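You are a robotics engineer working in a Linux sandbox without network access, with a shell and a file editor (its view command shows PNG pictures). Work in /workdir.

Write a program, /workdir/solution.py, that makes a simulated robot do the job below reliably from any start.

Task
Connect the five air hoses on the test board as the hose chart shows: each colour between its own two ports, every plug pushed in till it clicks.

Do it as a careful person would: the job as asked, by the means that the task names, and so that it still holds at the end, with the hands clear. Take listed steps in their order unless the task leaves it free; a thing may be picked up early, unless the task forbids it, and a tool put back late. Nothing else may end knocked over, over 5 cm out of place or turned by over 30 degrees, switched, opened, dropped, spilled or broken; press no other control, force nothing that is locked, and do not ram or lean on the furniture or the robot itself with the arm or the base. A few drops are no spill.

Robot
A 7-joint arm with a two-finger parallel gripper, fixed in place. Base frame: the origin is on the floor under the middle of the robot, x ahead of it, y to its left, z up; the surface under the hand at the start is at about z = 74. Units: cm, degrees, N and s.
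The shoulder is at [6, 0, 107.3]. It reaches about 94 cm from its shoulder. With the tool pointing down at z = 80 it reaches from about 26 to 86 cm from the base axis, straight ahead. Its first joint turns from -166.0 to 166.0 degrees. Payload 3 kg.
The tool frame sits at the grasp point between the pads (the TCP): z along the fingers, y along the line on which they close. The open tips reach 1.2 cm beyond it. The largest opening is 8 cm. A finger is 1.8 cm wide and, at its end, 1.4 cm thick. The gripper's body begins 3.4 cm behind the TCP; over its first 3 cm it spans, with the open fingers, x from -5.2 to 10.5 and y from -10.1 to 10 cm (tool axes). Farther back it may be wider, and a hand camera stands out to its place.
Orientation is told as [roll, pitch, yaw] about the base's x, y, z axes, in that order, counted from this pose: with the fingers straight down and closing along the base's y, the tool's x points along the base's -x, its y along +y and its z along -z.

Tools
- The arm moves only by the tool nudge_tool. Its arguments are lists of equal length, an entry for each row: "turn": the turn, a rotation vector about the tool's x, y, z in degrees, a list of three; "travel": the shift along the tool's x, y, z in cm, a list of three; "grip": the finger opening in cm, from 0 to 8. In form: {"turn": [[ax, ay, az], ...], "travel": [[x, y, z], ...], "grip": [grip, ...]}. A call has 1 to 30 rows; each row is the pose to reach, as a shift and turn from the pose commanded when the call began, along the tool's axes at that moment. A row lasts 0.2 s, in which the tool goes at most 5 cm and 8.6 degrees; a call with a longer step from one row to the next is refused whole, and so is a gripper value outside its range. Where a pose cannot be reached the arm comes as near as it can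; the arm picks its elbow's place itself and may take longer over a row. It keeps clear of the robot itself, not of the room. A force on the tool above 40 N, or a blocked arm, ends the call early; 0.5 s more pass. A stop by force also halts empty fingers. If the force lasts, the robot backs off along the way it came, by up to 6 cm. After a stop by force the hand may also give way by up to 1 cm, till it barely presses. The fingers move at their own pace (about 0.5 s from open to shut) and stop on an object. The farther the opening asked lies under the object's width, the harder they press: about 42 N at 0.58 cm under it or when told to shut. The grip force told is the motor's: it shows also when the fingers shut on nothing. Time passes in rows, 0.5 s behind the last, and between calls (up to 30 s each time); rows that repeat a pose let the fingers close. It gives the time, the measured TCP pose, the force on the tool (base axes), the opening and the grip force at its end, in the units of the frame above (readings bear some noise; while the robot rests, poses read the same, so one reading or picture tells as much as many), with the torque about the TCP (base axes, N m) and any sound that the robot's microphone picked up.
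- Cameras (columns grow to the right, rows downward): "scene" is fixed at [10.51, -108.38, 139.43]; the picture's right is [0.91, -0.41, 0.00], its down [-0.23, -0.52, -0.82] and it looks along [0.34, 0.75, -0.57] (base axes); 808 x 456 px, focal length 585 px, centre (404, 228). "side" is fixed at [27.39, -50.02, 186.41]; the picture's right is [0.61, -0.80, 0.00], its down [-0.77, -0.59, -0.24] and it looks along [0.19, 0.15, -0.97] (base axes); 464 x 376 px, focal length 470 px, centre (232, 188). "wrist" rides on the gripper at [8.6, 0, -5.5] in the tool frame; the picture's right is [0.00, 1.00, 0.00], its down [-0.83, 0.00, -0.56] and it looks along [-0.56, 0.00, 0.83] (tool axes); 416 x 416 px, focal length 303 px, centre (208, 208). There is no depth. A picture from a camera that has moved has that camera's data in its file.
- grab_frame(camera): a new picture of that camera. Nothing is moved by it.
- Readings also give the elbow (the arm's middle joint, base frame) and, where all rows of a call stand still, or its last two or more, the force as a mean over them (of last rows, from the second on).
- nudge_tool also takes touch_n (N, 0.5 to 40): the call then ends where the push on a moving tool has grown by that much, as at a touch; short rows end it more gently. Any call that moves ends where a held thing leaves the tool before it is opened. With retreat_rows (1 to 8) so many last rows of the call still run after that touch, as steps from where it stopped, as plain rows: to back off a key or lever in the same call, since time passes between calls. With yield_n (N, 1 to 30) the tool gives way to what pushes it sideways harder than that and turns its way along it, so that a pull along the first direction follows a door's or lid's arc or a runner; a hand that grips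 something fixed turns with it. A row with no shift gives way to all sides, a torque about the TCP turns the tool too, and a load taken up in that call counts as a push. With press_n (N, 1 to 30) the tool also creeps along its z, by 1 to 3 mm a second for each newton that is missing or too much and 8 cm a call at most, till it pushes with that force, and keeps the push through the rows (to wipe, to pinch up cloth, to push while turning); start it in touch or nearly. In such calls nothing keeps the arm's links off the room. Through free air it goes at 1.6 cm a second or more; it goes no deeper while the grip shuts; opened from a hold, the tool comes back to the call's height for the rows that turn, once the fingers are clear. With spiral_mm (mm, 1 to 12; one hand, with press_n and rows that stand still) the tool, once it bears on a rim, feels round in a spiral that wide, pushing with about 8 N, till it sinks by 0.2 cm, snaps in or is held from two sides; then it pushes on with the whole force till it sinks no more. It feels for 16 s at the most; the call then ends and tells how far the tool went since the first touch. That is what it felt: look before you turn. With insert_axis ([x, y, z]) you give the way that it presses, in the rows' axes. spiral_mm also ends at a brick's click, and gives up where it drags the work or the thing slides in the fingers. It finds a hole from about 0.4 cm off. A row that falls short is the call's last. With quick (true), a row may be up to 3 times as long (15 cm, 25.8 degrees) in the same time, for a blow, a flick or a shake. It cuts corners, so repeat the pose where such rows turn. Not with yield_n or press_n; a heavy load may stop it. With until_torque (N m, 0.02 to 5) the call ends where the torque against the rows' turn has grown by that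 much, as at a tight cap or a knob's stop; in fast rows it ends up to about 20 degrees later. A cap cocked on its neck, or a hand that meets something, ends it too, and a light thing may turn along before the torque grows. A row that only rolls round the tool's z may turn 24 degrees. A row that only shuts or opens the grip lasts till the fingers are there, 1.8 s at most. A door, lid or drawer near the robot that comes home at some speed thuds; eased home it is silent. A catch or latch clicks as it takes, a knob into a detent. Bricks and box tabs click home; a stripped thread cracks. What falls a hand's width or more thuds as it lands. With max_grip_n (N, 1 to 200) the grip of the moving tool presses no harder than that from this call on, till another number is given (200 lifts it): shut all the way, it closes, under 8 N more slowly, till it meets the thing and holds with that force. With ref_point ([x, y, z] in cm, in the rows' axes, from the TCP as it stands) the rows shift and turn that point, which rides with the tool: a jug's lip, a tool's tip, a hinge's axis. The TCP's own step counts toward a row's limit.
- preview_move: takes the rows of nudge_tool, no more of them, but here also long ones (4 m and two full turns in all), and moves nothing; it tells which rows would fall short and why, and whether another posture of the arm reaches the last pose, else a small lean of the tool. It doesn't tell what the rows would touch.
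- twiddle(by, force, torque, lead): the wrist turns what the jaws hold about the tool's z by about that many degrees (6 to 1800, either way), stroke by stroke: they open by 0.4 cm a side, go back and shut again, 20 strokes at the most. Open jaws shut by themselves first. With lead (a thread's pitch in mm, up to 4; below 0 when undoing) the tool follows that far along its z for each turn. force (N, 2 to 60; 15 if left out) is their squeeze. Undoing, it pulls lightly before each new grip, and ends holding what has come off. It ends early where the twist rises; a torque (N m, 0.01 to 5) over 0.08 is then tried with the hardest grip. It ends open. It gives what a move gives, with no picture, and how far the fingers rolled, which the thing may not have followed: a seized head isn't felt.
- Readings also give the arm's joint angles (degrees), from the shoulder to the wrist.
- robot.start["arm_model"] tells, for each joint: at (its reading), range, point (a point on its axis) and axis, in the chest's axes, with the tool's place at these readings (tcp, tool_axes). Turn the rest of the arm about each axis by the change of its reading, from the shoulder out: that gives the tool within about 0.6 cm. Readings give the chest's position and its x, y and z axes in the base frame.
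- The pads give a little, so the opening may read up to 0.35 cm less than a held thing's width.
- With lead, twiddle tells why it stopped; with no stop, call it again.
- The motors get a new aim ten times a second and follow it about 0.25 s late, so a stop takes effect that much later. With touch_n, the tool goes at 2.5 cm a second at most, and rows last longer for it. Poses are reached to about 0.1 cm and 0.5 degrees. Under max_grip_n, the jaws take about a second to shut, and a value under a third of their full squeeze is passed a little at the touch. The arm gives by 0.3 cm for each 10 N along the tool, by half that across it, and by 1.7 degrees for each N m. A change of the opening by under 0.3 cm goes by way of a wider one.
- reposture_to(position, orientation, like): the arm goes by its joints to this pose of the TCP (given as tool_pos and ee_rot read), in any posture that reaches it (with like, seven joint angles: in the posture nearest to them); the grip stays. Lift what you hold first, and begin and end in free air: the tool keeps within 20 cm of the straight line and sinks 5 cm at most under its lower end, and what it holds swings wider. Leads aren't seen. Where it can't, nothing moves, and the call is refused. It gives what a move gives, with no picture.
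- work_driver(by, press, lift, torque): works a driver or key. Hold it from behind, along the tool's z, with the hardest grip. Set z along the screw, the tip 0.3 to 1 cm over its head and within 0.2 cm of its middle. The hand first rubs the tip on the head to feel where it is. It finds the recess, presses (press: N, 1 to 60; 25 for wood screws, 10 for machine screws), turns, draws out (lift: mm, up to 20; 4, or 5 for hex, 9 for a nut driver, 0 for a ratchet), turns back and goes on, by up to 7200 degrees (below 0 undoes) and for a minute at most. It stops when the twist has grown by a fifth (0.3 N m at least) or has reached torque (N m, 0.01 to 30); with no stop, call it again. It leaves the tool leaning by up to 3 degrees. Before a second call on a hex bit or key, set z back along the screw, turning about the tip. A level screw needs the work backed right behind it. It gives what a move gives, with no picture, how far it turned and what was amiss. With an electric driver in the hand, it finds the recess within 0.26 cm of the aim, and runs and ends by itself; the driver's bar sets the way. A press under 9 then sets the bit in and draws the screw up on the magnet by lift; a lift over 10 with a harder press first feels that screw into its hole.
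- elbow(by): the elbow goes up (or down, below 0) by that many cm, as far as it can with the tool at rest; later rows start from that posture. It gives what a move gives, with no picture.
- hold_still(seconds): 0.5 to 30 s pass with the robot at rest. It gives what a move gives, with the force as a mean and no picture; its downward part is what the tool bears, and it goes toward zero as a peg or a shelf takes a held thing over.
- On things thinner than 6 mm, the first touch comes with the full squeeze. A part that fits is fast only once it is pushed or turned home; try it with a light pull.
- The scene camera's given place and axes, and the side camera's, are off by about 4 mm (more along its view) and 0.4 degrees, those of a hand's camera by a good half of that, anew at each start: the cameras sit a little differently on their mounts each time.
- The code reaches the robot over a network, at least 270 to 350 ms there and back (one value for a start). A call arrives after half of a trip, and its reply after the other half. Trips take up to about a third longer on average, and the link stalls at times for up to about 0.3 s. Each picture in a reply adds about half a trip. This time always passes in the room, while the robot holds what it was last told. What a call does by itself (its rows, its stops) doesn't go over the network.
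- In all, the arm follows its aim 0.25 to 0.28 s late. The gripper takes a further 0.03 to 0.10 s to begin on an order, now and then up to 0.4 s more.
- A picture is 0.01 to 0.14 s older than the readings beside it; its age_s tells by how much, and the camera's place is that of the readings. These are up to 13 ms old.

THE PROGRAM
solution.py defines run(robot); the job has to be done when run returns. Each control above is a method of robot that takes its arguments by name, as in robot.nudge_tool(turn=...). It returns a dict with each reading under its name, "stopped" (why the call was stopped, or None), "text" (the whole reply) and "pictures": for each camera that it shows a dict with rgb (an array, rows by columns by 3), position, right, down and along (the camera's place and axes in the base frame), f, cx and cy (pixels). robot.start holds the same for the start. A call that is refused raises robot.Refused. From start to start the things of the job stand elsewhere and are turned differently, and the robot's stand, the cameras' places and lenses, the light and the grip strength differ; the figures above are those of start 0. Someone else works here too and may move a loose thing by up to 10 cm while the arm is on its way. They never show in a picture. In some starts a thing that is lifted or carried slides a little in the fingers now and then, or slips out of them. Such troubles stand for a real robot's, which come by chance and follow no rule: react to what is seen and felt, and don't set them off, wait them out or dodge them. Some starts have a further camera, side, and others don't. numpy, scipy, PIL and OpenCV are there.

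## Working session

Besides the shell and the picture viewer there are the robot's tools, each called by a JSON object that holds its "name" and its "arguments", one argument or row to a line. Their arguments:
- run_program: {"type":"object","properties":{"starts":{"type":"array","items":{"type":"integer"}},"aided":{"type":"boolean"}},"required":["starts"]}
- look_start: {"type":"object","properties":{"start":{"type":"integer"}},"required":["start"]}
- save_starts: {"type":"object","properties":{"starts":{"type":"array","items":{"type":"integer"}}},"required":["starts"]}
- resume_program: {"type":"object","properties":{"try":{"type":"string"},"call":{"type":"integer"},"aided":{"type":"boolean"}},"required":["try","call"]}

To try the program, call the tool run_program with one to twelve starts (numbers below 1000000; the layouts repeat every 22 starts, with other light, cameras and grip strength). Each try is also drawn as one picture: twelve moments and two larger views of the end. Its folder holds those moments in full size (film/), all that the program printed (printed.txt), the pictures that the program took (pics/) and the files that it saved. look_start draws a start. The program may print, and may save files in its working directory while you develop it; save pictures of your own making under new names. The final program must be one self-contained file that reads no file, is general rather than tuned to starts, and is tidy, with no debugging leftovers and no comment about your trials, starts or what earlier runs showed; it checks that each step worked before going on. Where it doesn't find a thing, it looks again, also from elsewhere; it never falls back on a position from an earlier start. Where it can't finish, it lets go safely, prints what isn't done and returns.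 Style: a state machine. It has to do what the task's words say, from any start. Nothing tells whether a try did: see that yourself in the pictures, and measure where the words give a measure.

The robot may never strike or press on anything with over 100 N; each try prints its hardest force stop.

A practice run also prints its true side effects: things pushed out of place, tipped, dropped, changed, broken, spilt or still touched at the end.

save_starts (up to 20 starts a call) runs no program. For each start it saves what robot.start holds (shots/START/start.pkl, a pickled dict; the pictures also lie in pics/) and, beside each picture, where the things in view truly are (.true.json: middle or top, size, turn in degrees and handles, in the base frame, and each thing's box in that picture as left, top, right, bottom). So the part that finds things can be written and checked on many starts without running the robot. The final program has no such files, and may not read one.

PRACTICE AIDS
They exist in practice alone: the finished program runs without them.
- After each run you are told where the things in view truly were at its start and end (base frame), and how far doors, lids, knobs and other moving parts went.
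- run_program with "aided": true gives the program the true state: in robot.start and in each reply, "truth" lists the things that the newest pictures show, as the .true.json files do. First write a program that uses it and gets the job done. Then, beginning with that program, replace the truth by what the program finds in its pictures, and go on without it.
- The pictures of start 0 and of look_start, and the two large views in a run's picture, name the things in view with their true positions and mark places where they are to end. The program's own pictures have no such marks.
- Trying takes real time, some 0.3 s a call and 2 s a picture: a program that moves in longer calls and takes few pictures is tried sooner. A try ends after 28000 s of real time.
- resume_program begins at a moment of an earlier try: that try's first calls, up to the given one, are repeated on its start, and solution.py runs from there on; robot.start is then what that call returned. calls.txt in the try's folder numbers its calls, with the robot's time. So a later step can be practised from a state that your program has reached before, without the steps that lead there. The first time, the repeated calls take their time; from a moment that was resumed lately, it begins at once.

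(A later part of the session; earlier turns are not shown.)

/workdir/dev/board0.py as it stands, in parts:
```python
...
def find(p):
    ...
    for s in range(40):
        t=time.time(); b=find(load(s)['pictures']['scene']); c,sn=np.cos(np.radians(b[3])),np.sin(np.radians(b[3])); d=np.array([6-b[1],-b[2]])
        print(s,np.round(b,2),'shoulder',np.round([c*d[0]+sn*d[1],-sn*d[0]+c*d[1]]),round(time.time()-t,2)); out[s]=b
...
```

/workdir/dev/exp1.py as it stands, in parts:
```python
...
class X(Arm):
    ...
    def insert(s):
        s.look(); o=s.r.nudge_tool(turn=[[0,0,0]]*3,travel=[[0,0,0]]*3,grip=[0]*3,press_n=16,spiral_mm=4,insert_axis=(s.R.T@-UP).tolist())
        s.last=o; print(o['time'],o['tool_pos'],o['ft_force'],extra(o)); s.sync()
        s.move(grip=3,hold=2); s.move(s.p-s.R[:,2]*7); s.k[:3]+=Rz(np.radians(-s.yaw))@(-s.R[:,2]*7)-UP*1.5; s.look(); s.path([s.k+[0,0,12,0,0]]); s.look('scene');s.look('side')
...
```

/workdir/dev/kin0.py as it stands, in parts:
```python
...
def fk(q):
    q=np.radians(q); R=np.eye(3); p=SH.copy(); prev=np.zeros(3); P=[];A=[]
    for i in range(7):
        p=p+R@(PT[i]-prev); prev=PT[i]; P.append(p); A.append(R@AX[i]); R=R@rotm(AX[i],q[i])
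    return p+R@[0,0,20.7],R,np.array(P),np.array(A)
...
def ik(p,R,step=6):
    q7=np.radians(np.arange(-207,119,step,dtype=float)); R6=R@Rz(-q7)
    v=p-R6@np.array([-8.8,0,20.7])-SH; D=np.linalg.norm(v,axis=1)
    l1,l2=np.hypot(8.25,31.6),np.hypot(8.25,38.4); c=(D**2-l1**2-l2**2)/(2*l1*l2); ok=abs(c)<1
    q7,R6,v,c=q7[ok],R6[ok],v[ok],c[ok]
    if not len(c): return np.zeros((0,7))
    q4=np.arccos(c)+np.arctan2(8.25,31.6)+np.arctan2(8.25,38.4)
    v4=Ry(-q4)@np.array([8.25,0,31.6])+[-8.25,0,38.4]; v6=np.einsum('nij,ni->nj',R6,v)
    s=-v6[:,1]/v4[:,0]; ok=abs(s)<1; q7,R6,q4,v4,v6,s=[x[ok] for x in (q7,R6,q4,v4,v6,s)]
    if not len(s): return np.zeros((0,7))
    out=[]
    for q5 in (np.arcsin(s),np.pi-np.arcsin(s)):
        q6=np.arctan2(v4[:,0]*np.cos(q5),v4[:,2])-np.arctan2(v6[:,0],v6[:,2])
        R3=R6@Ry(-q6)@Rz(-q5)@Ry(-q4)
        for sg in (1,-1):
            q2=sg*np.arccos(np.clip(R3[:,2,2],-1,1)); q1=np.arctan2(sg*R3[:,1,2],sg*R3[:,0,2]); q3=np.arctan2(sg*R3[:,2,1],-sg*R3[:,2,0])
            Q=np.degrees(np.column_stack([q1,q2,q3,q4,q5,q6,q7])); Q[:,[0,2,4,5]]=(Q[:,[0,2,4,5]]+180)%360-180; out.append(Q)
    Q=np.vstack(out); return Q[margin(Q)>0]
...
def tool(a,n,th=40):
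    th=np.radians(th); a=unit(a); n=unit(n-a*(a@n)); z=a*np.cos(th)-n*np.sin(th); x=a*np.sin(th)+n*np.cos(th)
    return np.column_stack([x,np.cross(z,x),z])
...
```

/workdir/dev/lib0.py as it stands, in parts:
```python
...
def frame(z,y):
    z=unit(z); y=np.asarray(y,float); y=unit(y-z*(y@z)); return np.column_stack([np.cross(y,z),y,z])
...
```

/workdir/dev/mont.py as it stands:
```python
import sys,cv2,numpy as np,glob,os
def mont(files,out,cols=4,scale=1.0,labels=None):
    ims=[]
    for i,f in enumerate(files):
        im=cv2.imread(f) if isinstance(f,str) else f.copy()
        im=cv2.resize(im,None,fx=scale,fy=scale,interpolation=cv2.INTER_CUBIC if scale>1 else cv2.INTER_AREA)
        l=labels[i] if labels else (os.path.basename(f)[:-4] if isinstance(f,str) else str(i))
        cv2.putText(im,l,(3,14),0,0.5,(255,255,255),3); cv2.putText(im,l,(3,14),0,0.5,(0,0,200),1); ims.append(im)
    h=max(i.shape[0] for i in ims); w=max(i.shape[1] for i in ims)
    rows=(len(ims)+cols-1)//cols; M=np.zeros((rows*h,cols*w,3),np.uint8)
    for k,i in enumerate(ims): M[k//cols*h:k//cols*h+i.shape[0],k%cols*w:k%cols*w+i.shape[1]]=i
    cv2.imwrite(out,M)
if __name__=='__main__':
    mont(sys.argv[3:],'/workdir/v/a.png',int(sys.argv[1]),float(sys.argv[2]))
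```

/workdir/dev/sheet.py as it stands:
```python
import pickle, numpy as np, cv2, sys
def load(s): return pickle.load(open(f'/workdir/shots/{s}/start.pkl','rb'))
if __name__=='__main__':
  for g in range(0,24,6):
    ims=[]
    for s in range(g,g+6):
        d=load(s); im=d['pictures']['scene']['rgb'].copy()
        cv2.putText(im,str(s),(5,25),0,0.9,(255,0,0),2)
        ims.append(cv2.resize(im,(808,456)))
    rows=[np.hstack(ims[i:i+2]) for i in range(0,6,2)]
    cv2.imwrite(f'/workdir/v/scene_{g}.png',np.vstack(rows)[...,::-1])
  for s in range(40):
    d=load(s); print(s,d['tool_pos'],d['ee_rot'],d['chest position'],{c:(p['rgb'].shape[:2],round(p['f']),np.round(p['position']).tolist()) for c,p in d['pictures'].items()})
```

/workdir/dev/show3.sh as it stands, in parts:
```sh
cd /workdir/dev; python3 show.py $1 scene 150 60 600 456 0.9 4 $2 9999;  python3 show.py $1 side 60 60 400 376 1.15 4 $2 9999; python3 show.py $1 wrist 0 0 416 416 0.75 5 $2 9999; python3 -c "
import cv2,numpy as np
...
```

View /workdir/v/a.png

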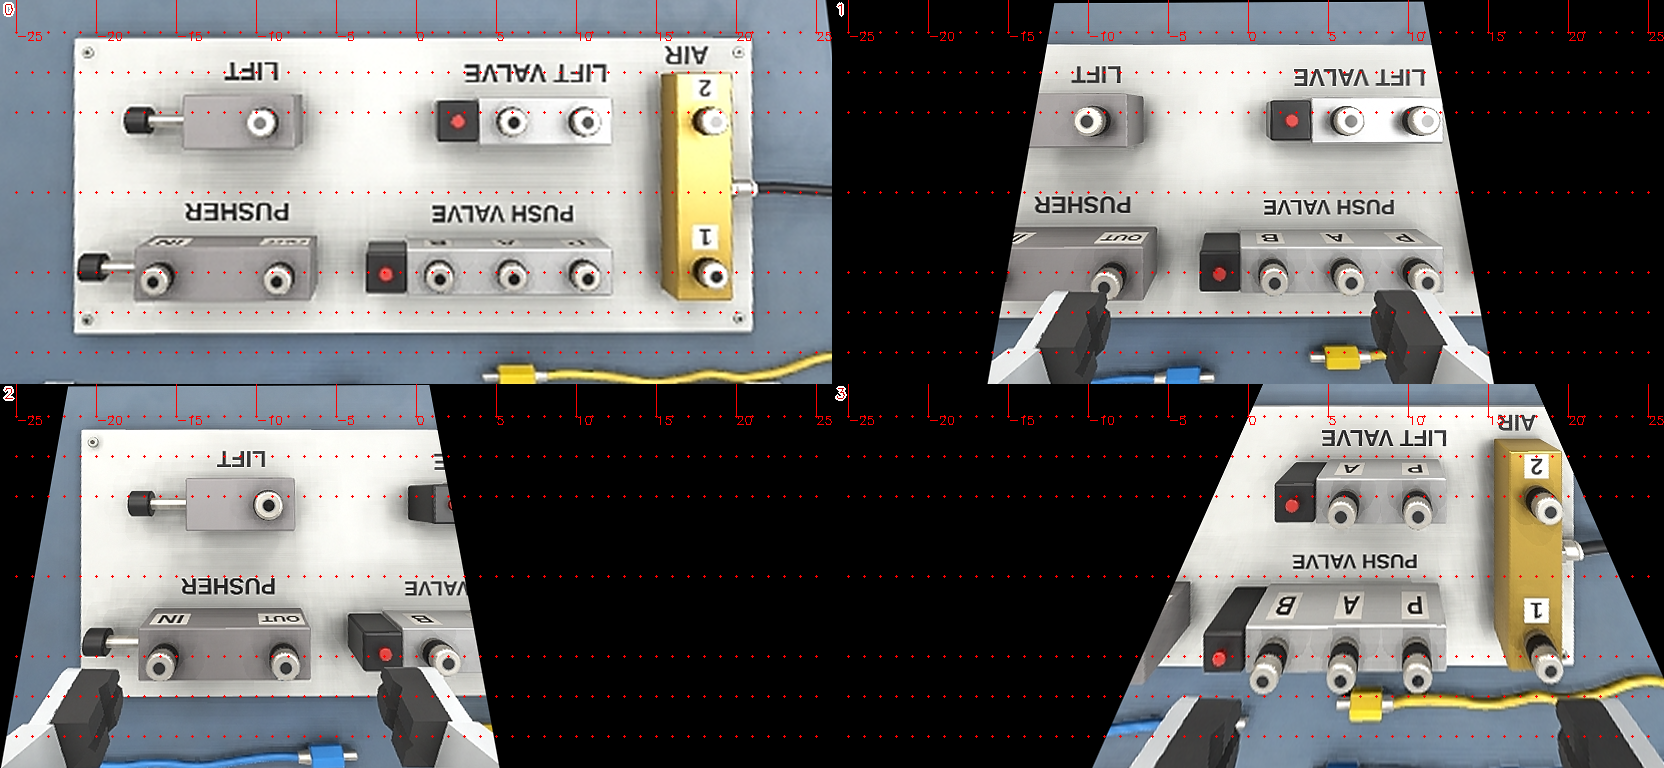

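```bash
cd /workdir/dev
cat > p1_geometry.py <<'E'
"""Connects the five air hoses of the test board as the hose chart shows.

Lengths are in cm and angles in degrees.  Once the board is found, everything
is told in the board's frame: its origin is on the table under the middle of
the plate, x points away from the robot and y toward the AIR manifold.
"""
from dataclasses import dataclass, replace

import cv2
import numpy as np
from scipy import ndimage
from scipy.optimize import least_squares
from scipy.spatial.transform import Rotation

# ------------------------------------------------------------------ the job

TABLE_Z = 74.0
PLATE = (10.0, 23.0, 0.6)  # half width, half length, height
PORTS = {  # middle of each port's top
    "AIR 1": (5.0, 18.5, 4.83), "AIR 2": (-4.5, 18.5, 4.83),
    "PUSH P": (5.0, 10.5, 5.23), "PUSH A": (5.0, 6.0, 5.23), "PUSH B": (5.0, 1.5, 5.23),
    "LIFT P": (-4.5, 10.5, 5.23), "LIFT A": (-4.5, 6.0, 5.23),
    "PUSHER OUT": (5.0, -8.3, 5.63), "PUSHER IN": (5.0, -15.7, 5.63),
    "LIFT UP": (-4.5, -9.3, 5.63),
}
PORTS = {name: np.array(top) for name, top in PORTS.items()}
BLOCKS = [  # x from, x to, y from, y to, height
    (-7.5, 7.5, 17.0, 20.0, 3.3), (-0.7, 0.7, 20.0, 22.0, 2.6),
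    (-5.8, -3.2, 1.4, 12.2, 3.8), (3.7, 6.3, -3.1, 12.2, 3.8),
    (-6.1, -2.9, -14.3, -7.7, 4.1), (-5.4, -3.6, -19.0, -14.3, 3.3),
    (3.4, 6.6, -17.3, -6.7, 4.1), (4.1, 5.9, -22.0, -17.3, 3.3),
]
BUTTONS = [(-4.5, 2.7, 4.1), (5.0, -1.8, 4.1)]
CHART_HEIGHT = 27.0
PORT_RADIUS = 0.8

# A plug, along its axis from the middle of its coloured body.
BODY_HALF, BODY_RADIUS, PLUG_HALF = 1.2, 0.72, 2.2
HOSE_LENGTH, HOSE_RADIUS = 30.6, 0.25
LYING_HEIGHT = 0.65  # of a plug's middle over what it lies on
SEATED_HEIGHT = 1.17  # of a latched plug's middle over its port

UP = np.array([0.0, 0.0, 1.0])

# ----------------------------------------------------------------- geometry


def unit(vector):
    vector = np.asarray(vector, float)
    return vector / np.linalg.norm(vector)


def wrap(angle):
    return (angle + 180.0) % 360.0 - 180.0


def spin(axis, angle):
    """Rotation matrices about x, y or z (0, 1, 2) for one or many angles."""
    angle = np.radians(angle)
    cos, sin = np.cos(angle), np.sin(angle)
    i, j = (axis + 1) % 3, (axis + 2) % 3
    matrix = np.zeros(np.shape(angle) + (3, 3))
    matrix[..., axis, axis] = 1.0
    matrix[..., i, i] = matrix[..., j, j] = cos
    matrix[..., j, i], matrix[..., i, j] = sin, -sin
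    return matrix


def heading(yaw):
    return spin(2, yaw)[:, 0]


def bearing(vector):
    return float(np.degrees(np.arctan2(vector[1], vector[0])))


@dataclass
class Pose:
    place: np.ndarray
    axes: np.ndarray  # as columns

    def __matmul__(self, other):
        return Pose(self.apply(other.place), self.axes @ other.axes)

    def apply(self, points):
        return np.asarray(points) @ self.axes.T + self.place

    def inverse(self):
        return Pose(-self.place @ self.axes, self.axes.T)

    def shifted(self, shift):
        return Pose(self.place + shift, self.axes)

    def step_to(self, other):
        """The shift and the rotation vector to another pose, in this pose's axes."""
        turn = Rotation.from_matrix(self.axes.T @ other.axes).as_rotvec(degrees=True)
        return (other.place - self.place) @ self.axes, turn

    def stepped(self, shift, turn):
        return self @ Pose(shift, Rotation.from_rotvec(turn, degrees=True).as_matrix())

    def distance_to(self, other):
        return tuple(np.linalg.norm(part) for part in self.step_to(other))


def line(*poses):
    """Closely spaced poses along straight legs through the given ones."""
    path = [poses[0]]
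    for start, end in zip(poses, poses[1:]):
        shift, turn = start.step_to(end)
        count = int(max(np.linalg.norm(shift) / 1.5, np.linalg.norm(turn) / 4)) + 1
        path += [start.stepped(shift * k / count, turn * k / count) for k in range(1, count + 1)]
    return path


def plug_pose(place, yaw, pitch, roll=0.0):
    """A plug's frame: x toward its tip, which dips by pitch; z toward the hand."""
    return Pose(np.array(place, float), spin(2, yaw) @ spin(1, pitch) @ spin(0, roll))


def grip_pose(slant, depth=0.92, along=-0.2):
    """The tool in a plug's frame, with the fingers at slant to the plug's axis."""
    return Pose(np.array([along, 0.0, depth]), spin(1, 90.0 + slant) @ spin(2, 180.0))


CAMERA_IN_TOOL = Pose(np.array([8.6, 0.0, -5.5]), spin(1, -34.0) @ spin(2, 90.0))


def looking_pose(eye, target, yaw):
    """The tool's pose that puts its camera at eye, facing target, picture's top toward yaw."""
    along = unit(np.subtract(target, eye))
    right = unit(np.cross(along, heading(yaw)))
    camera = Pose(np.array(eye, float), np.column_stack([right, np.cross(along, right), along]))
    return camera @ CAMERA_IN_TOOL.inverse()


def looking_down(x, y, z, yaw):
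    return looking_pose((x, y, z), (x, y, 0.0), yaw)


# --------------------------------------------------------------- kinematics


class Kinematics:
    """The seven-joint arm, in the base frame."""

    AXES = (2, 1, 2, 1, 2, 1, 2)
    LINKS = np.array([[0, 0, 0], [0, 0, 0], [0, 0, 31.6], [8.25, 0, 0],
                      [-8.25, 0, 38.4], [0, 0, 0], [-8.8, 0, 0]])
    HAND_LENGTH = 20.7

    def __init__(self, start):
        model = start["arm_model"]
        self.limits = np.array(model["range"])
        self.shoulder = np.add(start["chest position"], model["point"][1])

    def margin(self, joints):
        return np.minimum(joints - self.limits[:, 0], self.limits[:, 1] - joints).min(-1)

    def forward(self, joints):
        """For rows of joint angles: the tool's places and axes, the elbows, the wrists."""
        joints = np.atleast_2d(joints)
        place, axes, points = self.shoulder, np.eye(3), []
        for axis, link, angle in zip(self.AXES, self.LINKS, joints.T):
            place = place + axes @ link
            points.append(place)
            axes = axes @ spin(axis, angle)
        return place + axes[..., 2] * self.HAND_LENGTH, axes, points[3], points[4]

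    def postures(self, pose):
        """Postures that reach a pose, solved for a range of angles of the last joint."""
        upper, fore = self.LINKS[2] + self.LINKS[3], self.LINKS[4]
        q7 = np.arange(self.limits[6, 0] + 2, self.limits[6, 1], 5.0)
        axes6 = pose.axes @ spin(2, -q7)
        reach = pose.place - axes6 @ (self.LINKS[6] + UP * self.HAND_LENGTH) - self.shoulder
        with np.errstate(invalid="ignore"):
            bend = np.arccos(((reach ** 2).sum(1) - upper @ upper - fore @ fore)
                             / (2 * np.linalg.norm(upper) * np.linalg.norm(fore)))
            q4 = np.degrees(bend + np.arctan2(upper[0], upper[2]) - np.arctan2(fore[0], fore[2]))
            in4 = spin(1, -q4) @ upper + fore
            in6 = np.einsum("nij,ni->nj", axes6, reach)
            roll = np.degrees(np.arcsin(-in6[:, 1] / in4[:, 0]))
        found = []
        for q5 in (roll, 180.0 - roll):
            q6 = np.degrees(np.arctan2(in4[:, 0] * np.cos(np.radians(q5)), in4[:, 2])
                            - np.arctan2(in6[:, 0], in6[:, 2]))
            axes3 = axes6 @ spin(1, -q6) @ spin(2, -q5) @ spin(1, -q4)
            for sign in (1, -1):
                q1 = np.degrees(np.arctan2(sign * axes3[:, 1, 2], sign * axes3[:, 0, 2]))
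                q2 = np.degrees(sign * np.arccos(np.clip(axes3[:, 2, 2], -1, 1)))
                q3 = np.degrees(np.arctan2(sign * axes3[:, 2, 1], -sign * axes3[:, 2, 0]))
                found.append(np.column_stack([q1, q2, q3, q4, wrap(q5), wrap(q6), q7]))
        found = np.vstack(found)
        found = found[np.isfinite(found).all(1)]
        return found[self.margin(found) > 1]

    def comfort(self, joints):
        """High for postures far from the joints' ends, with the elbow up and unswung."""
        return (np.minimum(self.margin(joints), 25) - 0.08 * abs(joints[:, 2])
                - 0.05 * abs(joints[:, 4]) - 0.2 * np.maximum(0, 50 - joints[:, 3]))


E
cat > p2_arm.py <<'E'
# ---------------------------------------------------------------- the robot

FINGERS_DOWN = np.diag([-1.0, 1.0, -1.0])


class Setback(Exception):
    """A step did not work out; the state machine decides how to go on."""


@dataclass
class View:
    """A picture with the pose of its camera (x right, y down, z along the view)."""
    rgb: np.ndarray
    camera: Pose
    focal: float
    middle: np.ndarray

    @classmethod
    def of(cls, picture):
        axes = np.column_stack([picture["right"], picture["down"], picture["along"]])
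        camera = Pose(np.array(picture["position"], float), Rotation.from_matrix(axes).as_matrix())
        return cls(np.asarray(picture["rgb"]), camera, picture["f"],
                   np.array([picture["cx"], picture["cy"]]) - 0.5)

    def project(self, points):
        seen = self.camera.inverse().apply(points)
        return seen[..., :2] / np.maximum(seen[..., 2:], 1e-3) * self.focal + self.middle

    def sample(self, image, points, outside=0):
        """What an image of this view holds at a two-dimensional array of points."""
        pixels = np.clip(self.project(points), -9, 9999).astype(np.float32)
        return cv2.remap(image, pixels[..., 0], pixels[..., 1], cv2.INTER_LINEAR,
                         borderValue=[outside] * 3)

    def ray(self, pixel):
        return self.camera.axes @ np.append((pixel - self.middle) / self.focal, 1.0)

    def on_level(self, pixel, height):
        ray = self.ray(pixel)
        return self.camera.place + ray * (height - self.camera.place[2]) / ray[2]


class Arm:
    """Moves the tool through poses of the board's frame and keeps the last readings."""

    def __init__(self, robot):
        self.robot = robot
        self.reply = robot.start
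        self.kinematics = Kinematics(robot.start)
        self.board = Pose(np.zeros(3), np.eye(3))  # in the base frame
        self.mount = Pose(np.zeros(3), np.eye(3))  # the hand camera, seen from its given pose
        self.opening = float(np.clip(self.reply["gripper_width"], 0, 8))
        self.aim = self.pose
        self.pops = 0

    def set_board(self, board):
        self.aim = board.inverse() @ self.board @ self.aim
        self.board = board

    @property
    def pose(self):
        axes = Rotation.from_euler("xyz", self.reply["ee_rot"], degrees=True).as_matrix()
        return self.board.inverse() @ Pose(np.array(self.reply["tool_pos"]), axes @ FINGERS_DOWN)

    @property
    def joints(self):
        return np.array(self.reply["joint angles"])

    @property
    def width(self):
        return self.reply["gripper_width"]

    @property
    def force(self):
        return np.array(self.reply.get("mean force", self.reply["ft_force"])) @ self.board.axes

    def heard(self, sound):
        return any(row.startswith("heard") and sound in row
                   for row in self.reply["text"].splitlines())

    def look(self, camera="wrist"):
        view = View.of(self.robot.grab_frame(camera=camera)["pictures"][camera])
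        pose = self.board.inverse() @ view.camera
        return replace(view, camera=pose @ self.mount if camera == "wrist" else pose)

    def rows(self, poses, opening=None, **options):
        """One call of nudge_tool; tells whether it ran to its end."""
        if opening is not None:
            self.opening = opening
        steps = [self.aim.step_to(pose) for pose in poses]
        self.reply = self.robot.nudge_tool(
            turn=[turn.tolist() for _, turn in steps], travel=[shift.tolist() for shift, _ in steps],
            grip=[self.opening] * len(poses), **options)
        self.pops += self.heard("pop")
        off, askew = self.pose.distance_to(poses[-1])
        done = not self.reply["stopped"] and off < 1.0 and askew < 2.5
        self.aim = poses[-1] if done and "press_n" not in options else self.pose
        return done

    def follow(self, path, speed=4.2, opening=None, rest=0, **options):
        """Goes along closely spaced poses at speed (cm a row), easing in and out."""
        path = line(self.aim, path[0]) + path[1:]
        rate = min(7.5, 2.5 * speed)
        legs = [max(far / speed, turn / rate, 1e-6) for far, turn in
                (a.distance_to(b) for a, b in zip(path, path[1:]))]
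        marks = np.concatenate([[0], np.cumsum(legs)])
        paces = np.ones(int(marks[-1]) + 2)
        paces[[0, -1]] = 0.5
        poses = []
        for at in np.interp(np.cumsum(paces) / paces.sum() * marks[-1], marks, range(len(path))):
            k = min(int(at), len(path) - 2)
            shift, turn = path[k].step_to(path[k + 1])
            poses.append(path[k].stepped(shift * (at - k), turn * (at - k)))
        poses += [path[-1]] * rest
        for first in range(0, len(poses), 30):
            batch = poses[first:first + 30]
            off, askew = self.aim.distance_to(batch[0])
            if off > 4.9 or askew > 8.5 or not self.rows(batch, opening, **options):
                return False
        if rest >= 2 and np.linalg.norm(self.force) < 2.5:
            self.aim = self.pose
        return True

    def go(self, path, speed=4.2, **options):
        """As follow, for a way that has to be free."""
        if not self.follow(path if isinstance(path, list) else [path], speed, **options):
            raise Setback("the arm stopped short: %s" % (self.reply["stopped"] or "out of reach"))

    def set_opening(self, opening):
        self.rows([self.aim] * 3, opening)

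    def reposture(self, pose, joints):
        target = self.board @ pose
        angles = Rotation.from_matrix(target.axes @ FINGERS_DOWN).as_euler("xyz", degrees=True)
        try:
            self.reply = self.robot.reposture_to(
                position=target.place.tolist(), orientation=angles.tolist(), like=joints.tolist())
        except self.robot.Refused:
            return False
        self.pops += self.heard("pop")
        self.aim = self.pose
        if self.reply["stopped"]:
            raise Setback("the arm stopped short: %s" % self.reply["stopped"])
        return True


E
cat > rec.py <<'E'
import pickle,time
class Rec:
    """records every call for offline replay"""
    def __init__(s,robot):
        s._r=robot; s.start=robot.start; s.Refused=robot.Refused; s._f=open('rec.pkl','wb'); pickle.dump(('start',{},robot.start),s._f); s._f.flush(); s.n=0
    def __getattr__(s,name):
        def call(**kw):
            s.n+=1
            try: o=getattr(s._r,name)(**kw)
            except s.Refused as e:
                print('  REFUSED',name,str(e)[:300]); pickle.dump((name,kw,{'refused':str(e)}),s._f); s._f.flush(); raise
            pickle.dump((name,kw,o),s._f); s._f.flush(); s.last=o
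            ex=[l[:160] for l in o['text'].split('\n') if l.split(':')[0] not in STD]
            if ex and name!='grab_frame': print('  [%d %s t=%s]'%(s.n,name,o.get('time')),ex)
            return o
        return call
STD={'time','tool_pos','ee_rot','ft_force','moment','gripper_width','grip_force','joint angles','elbow','chest position','chest axes',"joints allow a turn about the tool's z of",'mean force','truth'}
def read(run):
    import glob
    f=open(glob.glob('/workdir/runs/%03d_*'%run)[0]+'/rec.pkl','rb'); out=[]
    while True:
        try: out.append(pickle.load(f))
        except Exception: return out
E
cat > build.sh <<'E'
cd /workdir/dev && cat p[1-9]_*.py > main.py
E
sh build.sh
cat > ../solution.py <<'E'
import sys; sys.path.insert(0,'/workdir/dev')
from main import *
import board0, rec, time
def run(robot):
    t0=time.time(); robot=rec.Rec(robot); A=Arm(robot)
    b=board0.find(robot.start['pictures']['scene']); A.set_board(Pose(np.array([b[1],b[2],74.]),spin(2,b[3])))
    V=[looking_pose((-3,-3,36),(0,0,5),-120),looking_pose((3,8,22),(0,9,5),-70),looking_pose((-7,-7,22),(1,-8,5),-10),looking_down(14,-23,46,-40),looking_down(18,3,46,-20),looking_down(18,29,46,0)]
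    top=V[0].shifted(UP*8); Q=A.kinematics.postures(A.board@top); q=Q[A.kinematics.comfort(Q).argmax()]
    A.go(A.aim.shifted(UP*max(0,36-A.aim.place[2])))
    print(A.reposture(top,q),q.round(),A.joints,A.reply['time'])
    for v in V:
        print(A.follow([v],rest=1),A.joints,A.reply['time']); A.look()
    print('real',t0,time.time())
E
python3 -c "
from main import *
import kin0
from sheet import load
K=Kinematics(load(0)); q=np.array([10,20,30,100,-20,50,-100.]); p,R,e,w=K.forward(q); print(p,kin0.fk(q)[0],e,w); Q=K.postures(Pose(p[0],R[0])); print(len(Q),abs(K.forward(Q)[0]-p).max())
print(CAMERA_IN_TOOL.axes.T.round(2)); print((plug_pose((0,0,0),0,0)@grip_pose(40)).axes.round(2),kin0.tool(np.array([1.,0,0]),UP).round(2))
"
```

```text
[[ 61.78317532  40.05242052 106.21091893]] [ 61.78317532  40.06242052 106.20091893] [[ 22.53917517   7.09493759 134.56065222]] [[ 51.07767297  32.05439354 124.30383976]]
25 4.263256414560601e-14
[[ 0.    1.    0.  ]
 [-0.83  0.   -0.56]
 [-0.56  0.    0.83]]
[[ 0.64  0.    0.77]
 [ 0.   -1.    0.  ]
 [ 0.77  0.   -0.64]] [[ 0.64  0.    0.77]
 [ 0.   -1.    0.  ]
 [ 0.77  0.   -0.64]]
```

{"name": "run_program", "arguments": {
  "starts": [16,3,19,11,2,10],
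  "aided": true
}}

```text
start 16: the program ran to its end; ended at 24 s after 14 calls; force stops 0; side effects: none; picture: runs/013_start16/film.png
truly, at the start (base frame, cm): blue air hose middle [47.5, -59.7, 74.4]; blue hose plug middle [51.0, -42.6, 74.6], turned -11.0 degrees; blue hose plug middle [44.0, -76.7, 74.6], turned -11.0 degrees; blue air hose middle [55.2, -15.0, 74.4]; blue hose plug middle [55.8, 2.4, 74.6], turned -2.0 degrees; blue hose plug middle [54.6, -32.4, 74.6], turned -2.0 degrees; red air hose middle [53.1, -57.1, 74.4]; red hose plug middle [57.8, -40.3, 74.6], turned -16.0 degrees; red hose plug middle [48.4, -73.8, 74.6], turned -16.0 degrees; yellow air hose middle [52.4, -7.1, 74.4]; yellow hose plug middle [53.3, 10.3, 74.6], turned -3.0 degrees; yellow hose plug middle [51.4, -24.4, 74.6], turned -3.0 degrees; green air hose middle [62.2, -16.0, 74.4]; green hose plug middle [64.6, 1.2, 74.6], turned -8.0 degrees; green hose plug middle [59.9, -33.3, 74.6], turned -8.0 degrees
truly, at the end (base frame, cm): blue air hose middle [47.5, -59.7, 74.4]; blue hose plug middle [51.0, -42.6, 74.6], turned -11.0 degrees; blue hose plug middle [44.0, -76.7, 74.6], turned -11.0 degrees; blue air hose middle [55.2, -15.0, 74.4]; blue hose plug middle [55.8, 2.4, 74.6], turned -2.0 degrees; blue hose plug middle [54.6, -32.4, 74.6], turned -2.0 degrees; red air hose middle [53.1, -57.1, 74.4]; red hose plug middle [57.8, -40.3, 74.6], turned -16.0 degrees; red hose plug middle [48.4, -73.8, 74.6], turned -16.0 degrees; yellow air hose middle [52.4, -7.1, 74.4]; yellow hose plug middle [53.3, 10.3, 74.6], turned -3.0 degrees; yellow hose plug middle [51.4, -24.4, 74.6], turned -3.0 degrees; green air hose middle [62.2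, -16.0, 74.4]; green hose plug middle [64.6, 1.2, 74.6], turned -8.0 degrees; green hose plug middle [59.9, -33.3, 74.6], turned -8.0 degrees
True [-52. -20.  10. 140. -27.  55. -87.] [-52.5 -20.4  10.6 140.2 -26.9  55.1 -87.4] 3.3
True [-53.6 -13.4  10.8 145.4 -33.2  44.5 -78.9] 5.0
True [-54.   -4.6  14.6 160.4 -80.1  19.4 -75.2] 8.1
True [  38.9  -65.1 -124.7  121.8 -146.8  -19.5 -127.2] 14.6
  [9 nudge_tool t=17.4] ['out of reach, approached as far as the arm can: row 7 (row 7: joint 3, 6 at its end (1 is at the shoulder); short by 2.8 cm and 3.0 degrees)']
False [ 101.8  -25.8 -164.8   90.9 -149.5  -33.1  -54.8] 17.4
  [11 nudge_tool t=20.0] ['out of reach, approached as far as the arm can: row 5 (row 5: joint 5, 6 at its end (1 is at the shoulder); short by 2.9 cm and 2.0 degrees)']
False [  99.5  -12.9 -147.7  103.1 -164.1  -32.7  -36.9] 20.0
  [13 nudge_tool t=23.8] ['out of reach, approached as far as the arm can: row 8 (row 8: joint 5, 6 at its end (1 is at the shoulder); short by 1.0 cm and 1.0 degrees)']
False [ -10.1  -11.5   -9.3  125.9 -164.9  -32.5  -27.8] 23.8
real 1797911133.9896889 1797911151.084845

start 3: the program ran to its end; ended at 23 s after 14 calls; force stops 0; side effects: none; picture: runs/013_start3/film.png
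truly, at the start (base frame, cm): blue air hose middle [51.3, 33.2, 74.4]; blue hose plug middle [38.8, 45.2, 74.6], turned 46.0 degrees; blue hose plug middle [63.9, 21.2, 74.6], turned 46.0 degrees; blue air hose middle [26.4, 66.3, 74.4]; blue hose plug middle [14.1, 78.6, 74.6], turned 45.0 degrees; blue hose plug middle [38.7, 54.1, 74.6], turned 45.0 degrees; red air hose middle [60.6, 36.2, 74.4]; red hose plug middle [45.7, 45.2, 74.6], turned 59.0 degrees; red hose plug middle [75.5, 27.2, 74.6], turned 59.0 degrees; yellow air hose middle [36.7, 60.1, 74.4]; yellow hose plug middle [23.4, 71.2, 74.6], turned 50.0 degrees; yellow hose plug middle [50.1, 49.0, 74.6], turned 50.0 degrees; green air hose middle [31.6, 70.8, 74.4]; green hose plug middle [18.9, 82.6, 74.6], turned 47.0 degrees; green hose plug middle [44.4, 59.0, 74.6], turned 47.0 degrees; buffer ring middle [80.3, 7.4, 74.4], turned -45.0 degrees
truly, at the end (base frame, cm): blue air hose middle [51.3, 33.2, 74.4]; blue hose plug middle [38.8, 45.2, 74.6], turned 46.0 degrees; blue hose plug middle [63.9, 21.2, 74.6], turned 46.0 degrees; blue air hose middle [26.4, 66.3, 74.4]; blue hose plug middle [14.1, 78.6, 74.6], turned 45.0 degrees; blue hose plug middle [38.7, 54.1, 74.6], turned 45.0 degrees; red air hose middle [60.6, 36.2, 74.4]; red hose plug middle [45.7, 45.2, 74.6], turned 59.0 degrees; red hose plug middle [75.5, 27.2, 74.6], turned 59.0 degrees; yellow air hose middle [36.7, 60.1, 74.4]; yellow hose plug middle [23.4, 71.2, 74.6], turned 50.0 degrees; yellow hose plug middle [50.1, 49.0, 74.6], turned 50.0 degrees; green air hose middle [31.6, 70.8, 74.4]; green hose plug middle [18.9, 82.6, 74.6], turned 47.0 degrees; green hose plug middle [44.4, 59.0, 74.6], turned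 47.0 degrees
True [ 59.  -7.  10. 122. -16.  86. -32.] [ 57.5  -7.   11.3 121.9 -15.8  85.9 -31.9] 4.2
True [ 56.7  -2.6  11.7 128.8 -16.7  75.  -28.7] 5.9
True [ 65.7  17.1  16.  127.8 -34.5  57.3 -51.1] 9.1
True [  56.    -3.7    3.3  170.4 -152.3   47.2   -5.2] 12.9
True [  49.8  -13.5  -12.2  136.9  -38.9   32.8 -118.7] 16.3
True [  60.9   -4.9    2.5  127.7  -36.7   34.9 -115.4] 19.2
True [  70.3   12.6   14.2  105.6  -37.4   40.5 -117.3] 22.5
real 1797911120.0645657 1797911138.1027908

start 19: the program ran to its end; ended at 27 s after 14 calls; force stops 0; side effects: none; picture: runs/013_start19/film.png
truly, at the start (base frame, cm): blue air hose middle [29.4, 66.9, 75.0]; blue hose plug middle [15.7, 70.6, 74.7], turned 98.0 degrees; blue hose plug middle [30.9, 53.6, 74.8], turned 156.0 degrees; blue air hose middle [13.6, 67.6, 74.4]; blue hose plug middle [-3.8, 67.5, 74.6], turned 91.0 degrees; blue hose plug middle [31.0, 68.3, 74.6], turned 93.0 degrees; red air hose middle [47.1, 57.1, 74.4]; red hose plug middle [29.6, 57.1, 74.6], turned 87.0 degrees; red hose plug middle [64.5, 57.7, 74.6], turned 92.0 degrees; yellow air hose middle [6.1, 59.2, 74.8]; yellow hose plug middle [-11.0, 57.0, 74.7], turned 105.0 degrees; yellow hose plug middle [23.1, 56.7, 74.7], turned -105.0 degrees; green air hose middle [9.2, 56.1, 74.4]; green hose plug middle [-7.6, 51.5, 74.6], turned 99.0 degrees; green hose plug middle [25.3, 62.4, 74.6], turned 114.0 degrees
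truly, at the end (base frame, cm): blue air hose middle [29.4, 66.9, 75.0]; blue hose plug middle [15.7, 70.6, 74.7], turned 98.0 degrees; blue hose plug middle [30.9, 53.6, 74.8], turned 156.0 degrees; blue air hose middle [13.6, 67.6, 74.4]; blue hose plug middle [-3.8, 67.5, 74.6], turned 91.0 degrees; blue hose plug middle [31.0, 68.3, 74.6], turned 93.0 degrees; red air hose middle [47.1, 57.1, 74.4]; red hose plug middle [29.6, 57.1, 74.6], turned 87.0 degrees; red hose plug middle [64.5, 57.7, 74.6], turned 92.0 degrees; yellow air hose middle [6.1, 59.2, 74.8]; yellow hose plug middle [-11.0, 57.0, 74.7], turned 105.0 degrees; yellow hose plug middle [23.1, 56.7, 74.7], turned -105.0 degrees; green air hose middle [9.2, 56.1, 74.4]; green hose plug middle [-7.6, 51.5, 74.6], turned 99.0 degrees; green hose plug middle [25.3, 62.4, 74.6], turned 114.0 degrees
True [ 73. -13.  -3. 131. -30.  67. -67.] [ 68.5 -12.7   0.7 131.  -28.9  67.  -67.6] 6.7
True [ 66.9  -6.8   1.  136.8 -31.9  56.4 -62. ] 8.3
True [ 70.2   3.    6.9 150.3 -59.6  32.1 -71.9] 11.4
True [ -48.8   73.5   65.2  136.6 -163.8    4.4 -108.4] 17.2
True [ -21.1   37.    79.7  109.3  -59.9   38.6 -144.2] 20.7
True [ -28.9   32.7  102.5  129.1  -59.3   34.3 -140.6] 23.7
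True [ -18.5   30.2  115.   136.   -57.6   33.3 -135.5] 26.5
real 1797911119.457124 1797911140.7410395

start 11: the program ran to its end; ended at 23 s after 14 calls; force stops 0; side effects: none; picture: runs/013_start11/film.png
truly, at the start (base frame, cm): blue air hose middle [51.6, -49.9, 74.4]; blue hose plug middle [51.5, -32.5, 74.6], turned 0.0 degrees; blue hose plug middle [51.7, -67.3, 74.6], turned 0.0 degrees; blue air hose middle [64.7, -12.6, 74.4]; blue hose plug middle [66.4, 4.7, 74.6], turned -6.0 degrees; blue hose plug middle [62.9, -29.9, 74.6], turned -6.0 degrees; red air hose middle [57.8, -50.9, 74.4]; red hose plug middle [58.9, -33.6, 74.6], turned -4.0 degrees; red hose plug middle [56.8, -68.3, 74.6], turned -4.0 degrees; yellow air hose middle [52.1, -7.9, 74.4]; yellow hose plug middle [50.1, 9.4, 74.6], turned 7.0 degrees; yellow hose plug middle [54.2, -25.1, 74.6], turned 7.0 degrees; green air hose middle [60.6, 0.4, 74.4]; green hose plug middle [59.9, 17.8, 74.6], turned 2.0 degrees; green hose plug middle [61.3, -17.0, 74.6], turned 2.0 degrees
truly, at the end (base frame, cm): blue air hose middle [51.6, -49.9, 74.4]; blue hose plug middle [51.5, -32.5, 74.6], turned 0.0 degrees; blue hose plug middle [51.7, -67.3, 74.6], turned 0.0 degrees; blue air hose middle [64.7, -12.6, 74.4]; blue hose plug middle [66.4, 4.7, 74.6], turned -6.0 degrees; blue hose plug middle [62.9, -29.9, 74.6], turned -6.0 degrees; red air hose middle [57.8, -50.9, 74.4]; red hose plug middle [58.9, -33.6, 74.6], turned -4.0 degrees; red hose plug middle [56.8, -68.3, 74.6], turned -4.0 degrees; yellow air hose middle [52.1, -7.9, 74.4]; yellow hose plug middle [50.1, 9.4, 74.6], turned 7.0 degrees; yellow hose plug middle [54.2, -25.1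, 74.6], turned 7.0 degrees; green air hose middle [60.6, 0.4, 74.4]; green hose plug middle [59.9, 17.8, 74.6], turned 2.0 degrees; green hose plug middle [61.3, -17.0, 74.6], turned 2.0 degrees
True [-24. -30.  -2. 147. -30.  66. -72.] [-23.2 -29.6  -2.6 146.8 -30.9  66.3 -71.6] 3.7
True [-24.3 -23.1  -3.7 153.2 -34.8  54.6 -65.2] 5.3
True [-20.7 -10.7   2.  167.  -67.3  27.9 -68.8] 8.5
  [7 nudge_tool t=11.4] ['out of reach, approached as far as the arm can: row 6 (row 6: joint 5 at its end (1 is at the shoulder); short by 1.8 cm and 6.0 degrees)']
False [   9.2   -8.8  -52.1  161.9 -163.6   18.   -19.7] 11.4
True [  41.9  -35.   -84.5  124.4  -56.5   33.6 -150.7] 16.3
True [  32.9  -41.1  -57.2  145.9  -59.    34.5 -144. ] 19.3
True [  45.   -39.6  -40.2  153.   -54.7   33.8 -135.1] 22.3
real 1797911134.7780004 1797911151.4930782

start 2: the program ran to its end; ended at 25 s after 14 calls; force stops 0; side effects: none; picture: runs/013_start2/film.png
truly, at the start (base frame, cm): blue air hose middle [47.1, -42.4, 74.4]; blue hose plug middle [50.8, -25.4, 74.6], turned -12.0 degrees; blue hose plug middle [43.4, -59.4, 74.6], turned -12.0 degrees; blue air hose middle [56.9, 3.2, 74.6]; blue hose plug middle [54.1, 19.9, 74.6], turned 0.0 degrees; blue hose plug middle [65.6, -11.5, 74.7], turned 42.0 degrees; red air hose middle [56.7, -43.3, 74.4]; red hose plug middle [58.1, -26.0, 74.6], turned -4.0 degrees; red hose plug middle [55.4, -60.7, 74.6], turned -4.0 degrees; yellow air hose middle [52.3, -2.5, 74.4]; yellow hose plug middle [49.1, 14.6, 74.6], turned 10.0 degrees; yellow hose plug middle [55.0, -19.7, 74.6], turned 7.0 degrees; green air hose middle [58.9, 7.0, 74.3]; green hose plug middle [58.5, 24.4, 74.6], turned 0.0 degrees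; green hose plug middle [58.8, -10.4, 74.7], turned -4.0 degrees
truly, at the end (base frame, cm): blue air hose middle [47.1, -42.4, 74.4]; blue hose plug middle [50.8, -25.4, 74.6], turned -12.0 degrees; blue hose plug middle [43.4, -59.4, 74.6], turned -12.0 degrees; blue air hose middle [56.9, 3.2, 74.6]; blue hose plug middle [54.1, 19.9, 74.6], turned 0.0 degrees; blue hose plug middle [65.6, -11.5, 74.7], turned 42.0 degrees; red air hose middle [56.7, -43.3, 74.4]; red hose plug middle [58.1, -26.0, 74.6], turned -4.0 degrees; red hose plug middle [55.4, -60.7, 74.6], turned -4.0 degrees; yellow air hose middle [52.3, -2.5, 74.4]; yellow hose plug middle [49.1, 14.6, 74.6], turned 10.0 degrees; yellow hose plug middle [55.0, -19.7, 74.6], turned 7.0 degrees; green air hose middle [58.9, 7.0, 74.3]; green hose plug middle [58.5, 24.4, 74.6], turned 0.0 degrees; green hose plug middle [58.8, -10.4, 74.7], turned -4.0 degrees; hose chart middle [77.1, -13.3, 87.3], turned -104.0 degrees
True [-17. -32.  -3. 148. -30.  70. -67.] [-16.2 -32.6  -3.6 148.5 -30.3  70.3 -66.9] 4.9
True [-17.1 -26.2  -4.4 155.2 -34.1  58.4 -60.5] 6.6
True [-11.7 -11.9   1.6 168.1 -62.2  31.2 -65.6] 9.9
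  [7 nudge_tool t=12.7] ['out of reach, approached as far as the arm can: row 6 (row 6: joint 5 at its end (1 is at the shoulder); short by 0.8 cm and 3.0 degrees)']
False [   1.   -12.   -40.4  167.  -163.5   21.3  -19. ] 12.7
True [  13.7  -13.4  -58.8  133.8  -20.5   20.1 -170.6] 18.0
True [   9.8  -29.9  -32.2  151.2  -35.9   23.4 -154.7] 21.1
True [  23.6  -31.7  -14.3  154.9  -31.1   25.1 -146.1] 24.2
real 1797911117.830439 1797911137.639704

start 10: the program ran to its end; ended at 27 s after 14 calls; force stops 0; side effects: none; picture: runs/013_start10/film.png
truly, at the start (base frame, cm): blue air hose middle [56.3, 53.8, 74.4]; blue hose plug middle [39.3, 57.2, 74.6], turned 79.0 degrees; blue hose plug middle [73.4, 50.4, 74.6], turned 79.0 degrees; blue air hose middle [8.1, 60.2, 74.4]; blue hose plug middle [-9.3, 59.6, 74.6], turned 92.0 degrees; blue hose plug middle [25.4, 60.7, 74.7], turned 86.0 degrees; red air hose middle [52.7, 64.4, 74.4]; red hose plug middle [35.7, 68.0, 74.6], turned 78.0 degrees; red hose plug middle [69.7, 60.8, 74.6], turned 78.0 degrees; yellow air hose middle [14.8, 59.3, 74.4]; yellow hose plug middle [-2.2, 55.8, 74.6], turned 101.0 degrees; yellow hose plug middle [31.8, 62.9, 74.6], turned 102.0 degrees; green air hose middle [7.0, 69.6, 74.4]; green hose plug middle [-9.7, 74.3, 74.6], turned 74.0 degrees; green hose plug middle [23.8, 64.9, 74.6], turned 74.0 degrees
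truly, at the end (base frame, cm): blue air hose middle [56.3, 53.8, 74.4]; blue hose plug middle [39.3, 57.2, 74.6], turned 79.0 degrees; blue hose plug middle [73.4, 50.4, 74.6], turned 79.0 degrees; blue air hose middle [8.1, 60.2, 74.4]; blue hose plug middle [-9.3, 59.6, 74.6], turned 92.0 degrees; blue hose plug middle [25.4, 60.7, 74.7], turned 86.0 degrees; red air hose middle [52.7, 64.4, 74.4]; red hose plug middle [35.7, 68.0, 74.6], turned 78.0 degrees; red hose plug middle [69.7, 60.8, 74.6], turned 78.0 degrees; yellow air hose middle [14.8, 59.3, 74.4]; yellow hose plug middle [-2.2, 55.8, 74.6], turned 101.0 degrees; yellow hose plug middle [31.8, 62.9, 74.6], turned 102.0 degrees; green air hose middle [7.0, 69.6, 74.4]; green hose plug middle [-9.7, 74.3, 74.6], turned 74.0 degrees; green hose plug middle [23.8, 64.9, 74.6], turned 74.0 degrees
True [ 50. -12.  16. 130. -26.  64. -72.] [ 49.1 -12.   16.7 130.2 -25.8  64.2 -72.3] 5.4
True [ 47.9  -6.   17.5 136.1 -30.9  54.5 -64.9] 7.1
True [ 51.4   3.5  22.3 149.7 -62.5  31.9 -72.5] 10.3
True [ -50.1   76.6   63.6  135.6 -150.1    4.6 -125.9] 16.7
True [ -20.3   44.5   82.4  105.   -66.1   44.7 -144.2] 20.4
True [ -25.4   40.8  100.3  126.7  -66.6   40.3 -139. ] 23.6
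True [ -15.3   38.2  112.1  135.7  -65.    39.1 -133.3] 26.6
real 1797911119.3812783 1797911140.5509675
```

```bash
cd /workdir/runs; ls; grep real */printed.txt
```

```text
003_start0
004_start0
005_start0
006_start0
007_start0
008_start0
009_start0
010_start0
011_start0
012_start0
013_start10
013_start11
013_start16
013_start19
013_start2
013_start3
013_start10/printed.txt:real 1797911119.3812783 1797911140.5509675
013_start11/printed.txt:real 1797911134.7780004 1797911151.4930782
013_start16/printed.txt:real 1797911133.9896889 1797911151.084845
013_start19/printed.txt:real 1797911119.457124 1797911140.7410395
013_start2/printed.txt:real 1797911117.830439 1797911137.639704
013_start3/printed.txt:real 1797911120.0645657 1797911138.1027908
```

```bash
cd /workdir/dev
cat > ikm.py <<'E'
import pickle,glob,sys
from main import *
def read(f):
    f=open(f,'rb'); out=[]
    while True:
        try: out.append(pickle.load(f))
        except Exception: return out
def fkj(K,q):
    p,R=K.shoulder,np.eye(3); P=[];A=[]
    for ax,l,a in zip(K.AXES,K.LINKS,q):
        p=p+R@l; P.append(p); A.append(R[:,ax]); R=R@spin(ax,a)
    p=p+R[:,2]*20.7; A=np.array(A)
    return Pose(p,R),np.vstack([np.cross(A,p-np.array(P)).T/50,A.T])
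def track(K,q,poses,gain=0,home=None,W=np.ones(7)):
    for T in poses:
        for it in range(3):
            C,J=fkj(K,q); e=np.r_[(T.place-C.place)/50,Rotation.from_matrix(T.axes@C.axes.T).as_rotvec()]
            Jp=(J*W).T@np.linalg.inv((J*W)@J.T+1e-5*np.eye(6)); d=np.degrees(Jp@e)
            if gain and it==0: d+=(np.eye(7)-Jp@J)@(home-q)*gain
            q=q+d
    return q
def data(pat):
    D=[]
    for f in sorted(glob.glob(pat)):
        L=read(f); K=Kinematics(L[0][2]); prev=L[0][2]
        for n,kw,o in L[1:]:
            if 'joint angles' not in o: continue
            if n=='nudge_tool' and not o['stopped'] and 'out of reach' not in o['text'] and len(kw['turn'])>4:
                q=np.array(prev['joint angles']); C=fkj(K,q)[0]
                D.append((K,q,[C.stepped(np.array(t),np.array(r)) for t,r in zip(kw['travel'],kw['turn'])],np.array(o['joint angles'])))
            prev=o
    return D
if __name__=='__main__':
    for K,q,P,q1 in data(sys.argv[1]):
        print(len(P),q.round(),q1.round(),(track(K,q,P)-q1).round())
E
python3 ikm.py '/workdir/runs/013*/rec.pkl'
```

```text
9 [ 48.  -6.  18. 136. -31.  54. -65.] [ 51.   4.  22. 150. -62.  32. -72.] [ 1.  0. -1.  0. -1. -0.  1.]
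12 [ 51.   4.  22. 150. -62.  32. -72.] [ -50.   77.   64.  136. -150.    5. -126.] [ 71. -64. -48.  12. -86.  39. 146.]
10 [ -50.   77.   64.  136. -150.    5. -126.] [ -20.   44.   82.  105.  -66.   45. -144.] [ 1. -7. -5.  2.  8. -6. -3.]
8 [ -20.   44.   82.  105.  -66.   45. -144.] [ -25.   41.  100.  127.  -67.   40. -139.] [-0. -1.  0. -0.  1.  0. -1.]
8 [ -25.   41.  100.  127.  -67.   40. -139.] [ -15.   38.  112.  136.  -65.   39. -133.] [ 1. -1. -1. -0.  0. -1. -1.]
9 [-24. -23.  -4. 153. -35.  55. -65.] [-21. -11.   2. 167. -67.  28. -69.] [-1. -0.  1.  0.  1. -0. -0.]
11 [   9.   -9.  -52.  162. -164.   18.  -20.] [  42.  -35.  -84.  124.  -56.   34. -151.] [-58.  60.  36. -37. -84. -80. 114.]
8 [  42.  -35.  -84.  124.  -56.   34. -151.] [  33.  -41.  -57.  146.  -59.   34. -144.] [-1.  0.  0. -0.  0. -0. -0.]
8 [  33.  -41.  -57.  146.  -59.   34. -144.] [  45.  -40.  -40.  153.  -55.   34. -135.] [ 0. -1. -0.  1. -0.  0. -0.]
9 [-54. -13.  11. 145. -33.  44. -79.] [-54.  -5.  15. 160. -80.  19. -75.] [-2.  0.  2. -0. -0. -0.  0.]
12 [-54.  -5.  15. 160. -80.  19. -75.] [  39.  -65. -125.  122. -147.  -20. -127.] [-119.   80.  131.   21. -113.   71.  154.]
9 [ 67.  -7.   1. 137. -32.  56. -62.] [ 70.   3.   7. 150. -60.  32. -72.] [ 1. -0. -2.  0. -0. -0.  0.]
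12 [ 70.   3.   7. 150. -60.  32. -72.] [ -49.   74.   65.  137. -164.    4. -108.] [ 91. -63. -69.  14. -69.  42. 129.]
10 [ -49.   74.   65.  137. -164.    4. -108.] [ -21.   37.   80.  109.  -60.   39. -144.] [  42.   10.  -21.  -47. -171.  -97.  168.]
8 [ -21.   37.   80.  109.  -60.   39. -144.] [ -29.   33.  102.  129.  -59.   34. -141.] [-0. -0. -0.  0.  0. -0.  0.]
8 [ -29.   33.  102.  129.  -59.   34. -141.] [ -18.   30.  115.  136.  -58.   33. -136.] [-1. -0.  0.  0.  0. -1. -0.]
9 [-17. -26.  -4. 155. -34.  58. -60.] [-12. -12.   2. 168. -62.  31. -66.] [-0. -0.  0.  0.  1.  0. -1.]
11 [   1.  -12.  -40.  167. -164.   21.  -19.] [  14.  -13.  -59.  134.  -20.   20. -171.] [ -78.   28.   81.  -40. -165.  -59.  169.]
8 [  14.  -13.  -59.  134.  -20.   20. -171.] [  10.  -30.  -32.  151.  -36.   23. -155.] [-0. -0.  0.  0.  1.  0. -0.]
8 [  10.  -30.  -32.  151.  -36.   23. -155.] [  24.  -32.  -14.  155.  -31.   25. -146.] [ 0.  0. -0.  0. -1. -1.  1.]
9 [ 57.  -3.  12. 129. -17.  75. -29.] [ 66.  17.  16. 128. -34.  57. -51.] [-2. -0.  2.  0. -0.  0.  0.]
12 [ 66.  17.  16. 128. -34.  57. -51.] [  56.   -4.    3.  170. -152.   47.   -5.] [ 2.  0. -2. -0. -0.  0.  0.]
10 [  56.   -4.    3.  170. -152.   47.   -5.] [  50.  -14.  -12.  137.  -39.   33. -119.] [-9. -0.  9.  1.  2. -1. -2.]
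8 [  50.  -14.  -12.  137.  -39.   33. -119.] [  61.   -5.    2.  128.  -37.   35. -115.] [ 1. -0. -2. -0.  1.  0. -1.]
8 [  61.   -5.    2.  128.  -37.   35. -115.] [  70.   13.   14.  106.  -37.   40. -117.] [ 1.  0. -1. -0. -0. -1.  0.]
```

```bash
cd /workdir/dev && python3 - <<'E'
import glob,cv2
from mont import mont
F=[]
for s in (19,11,3): F+=sorted(glob.glob(f'../runs/013_start{s}/pics/*wrist.png'))[-6:]
mont(F,'../v/a.png',6,0.78)
E
```

```text
(no output)
```

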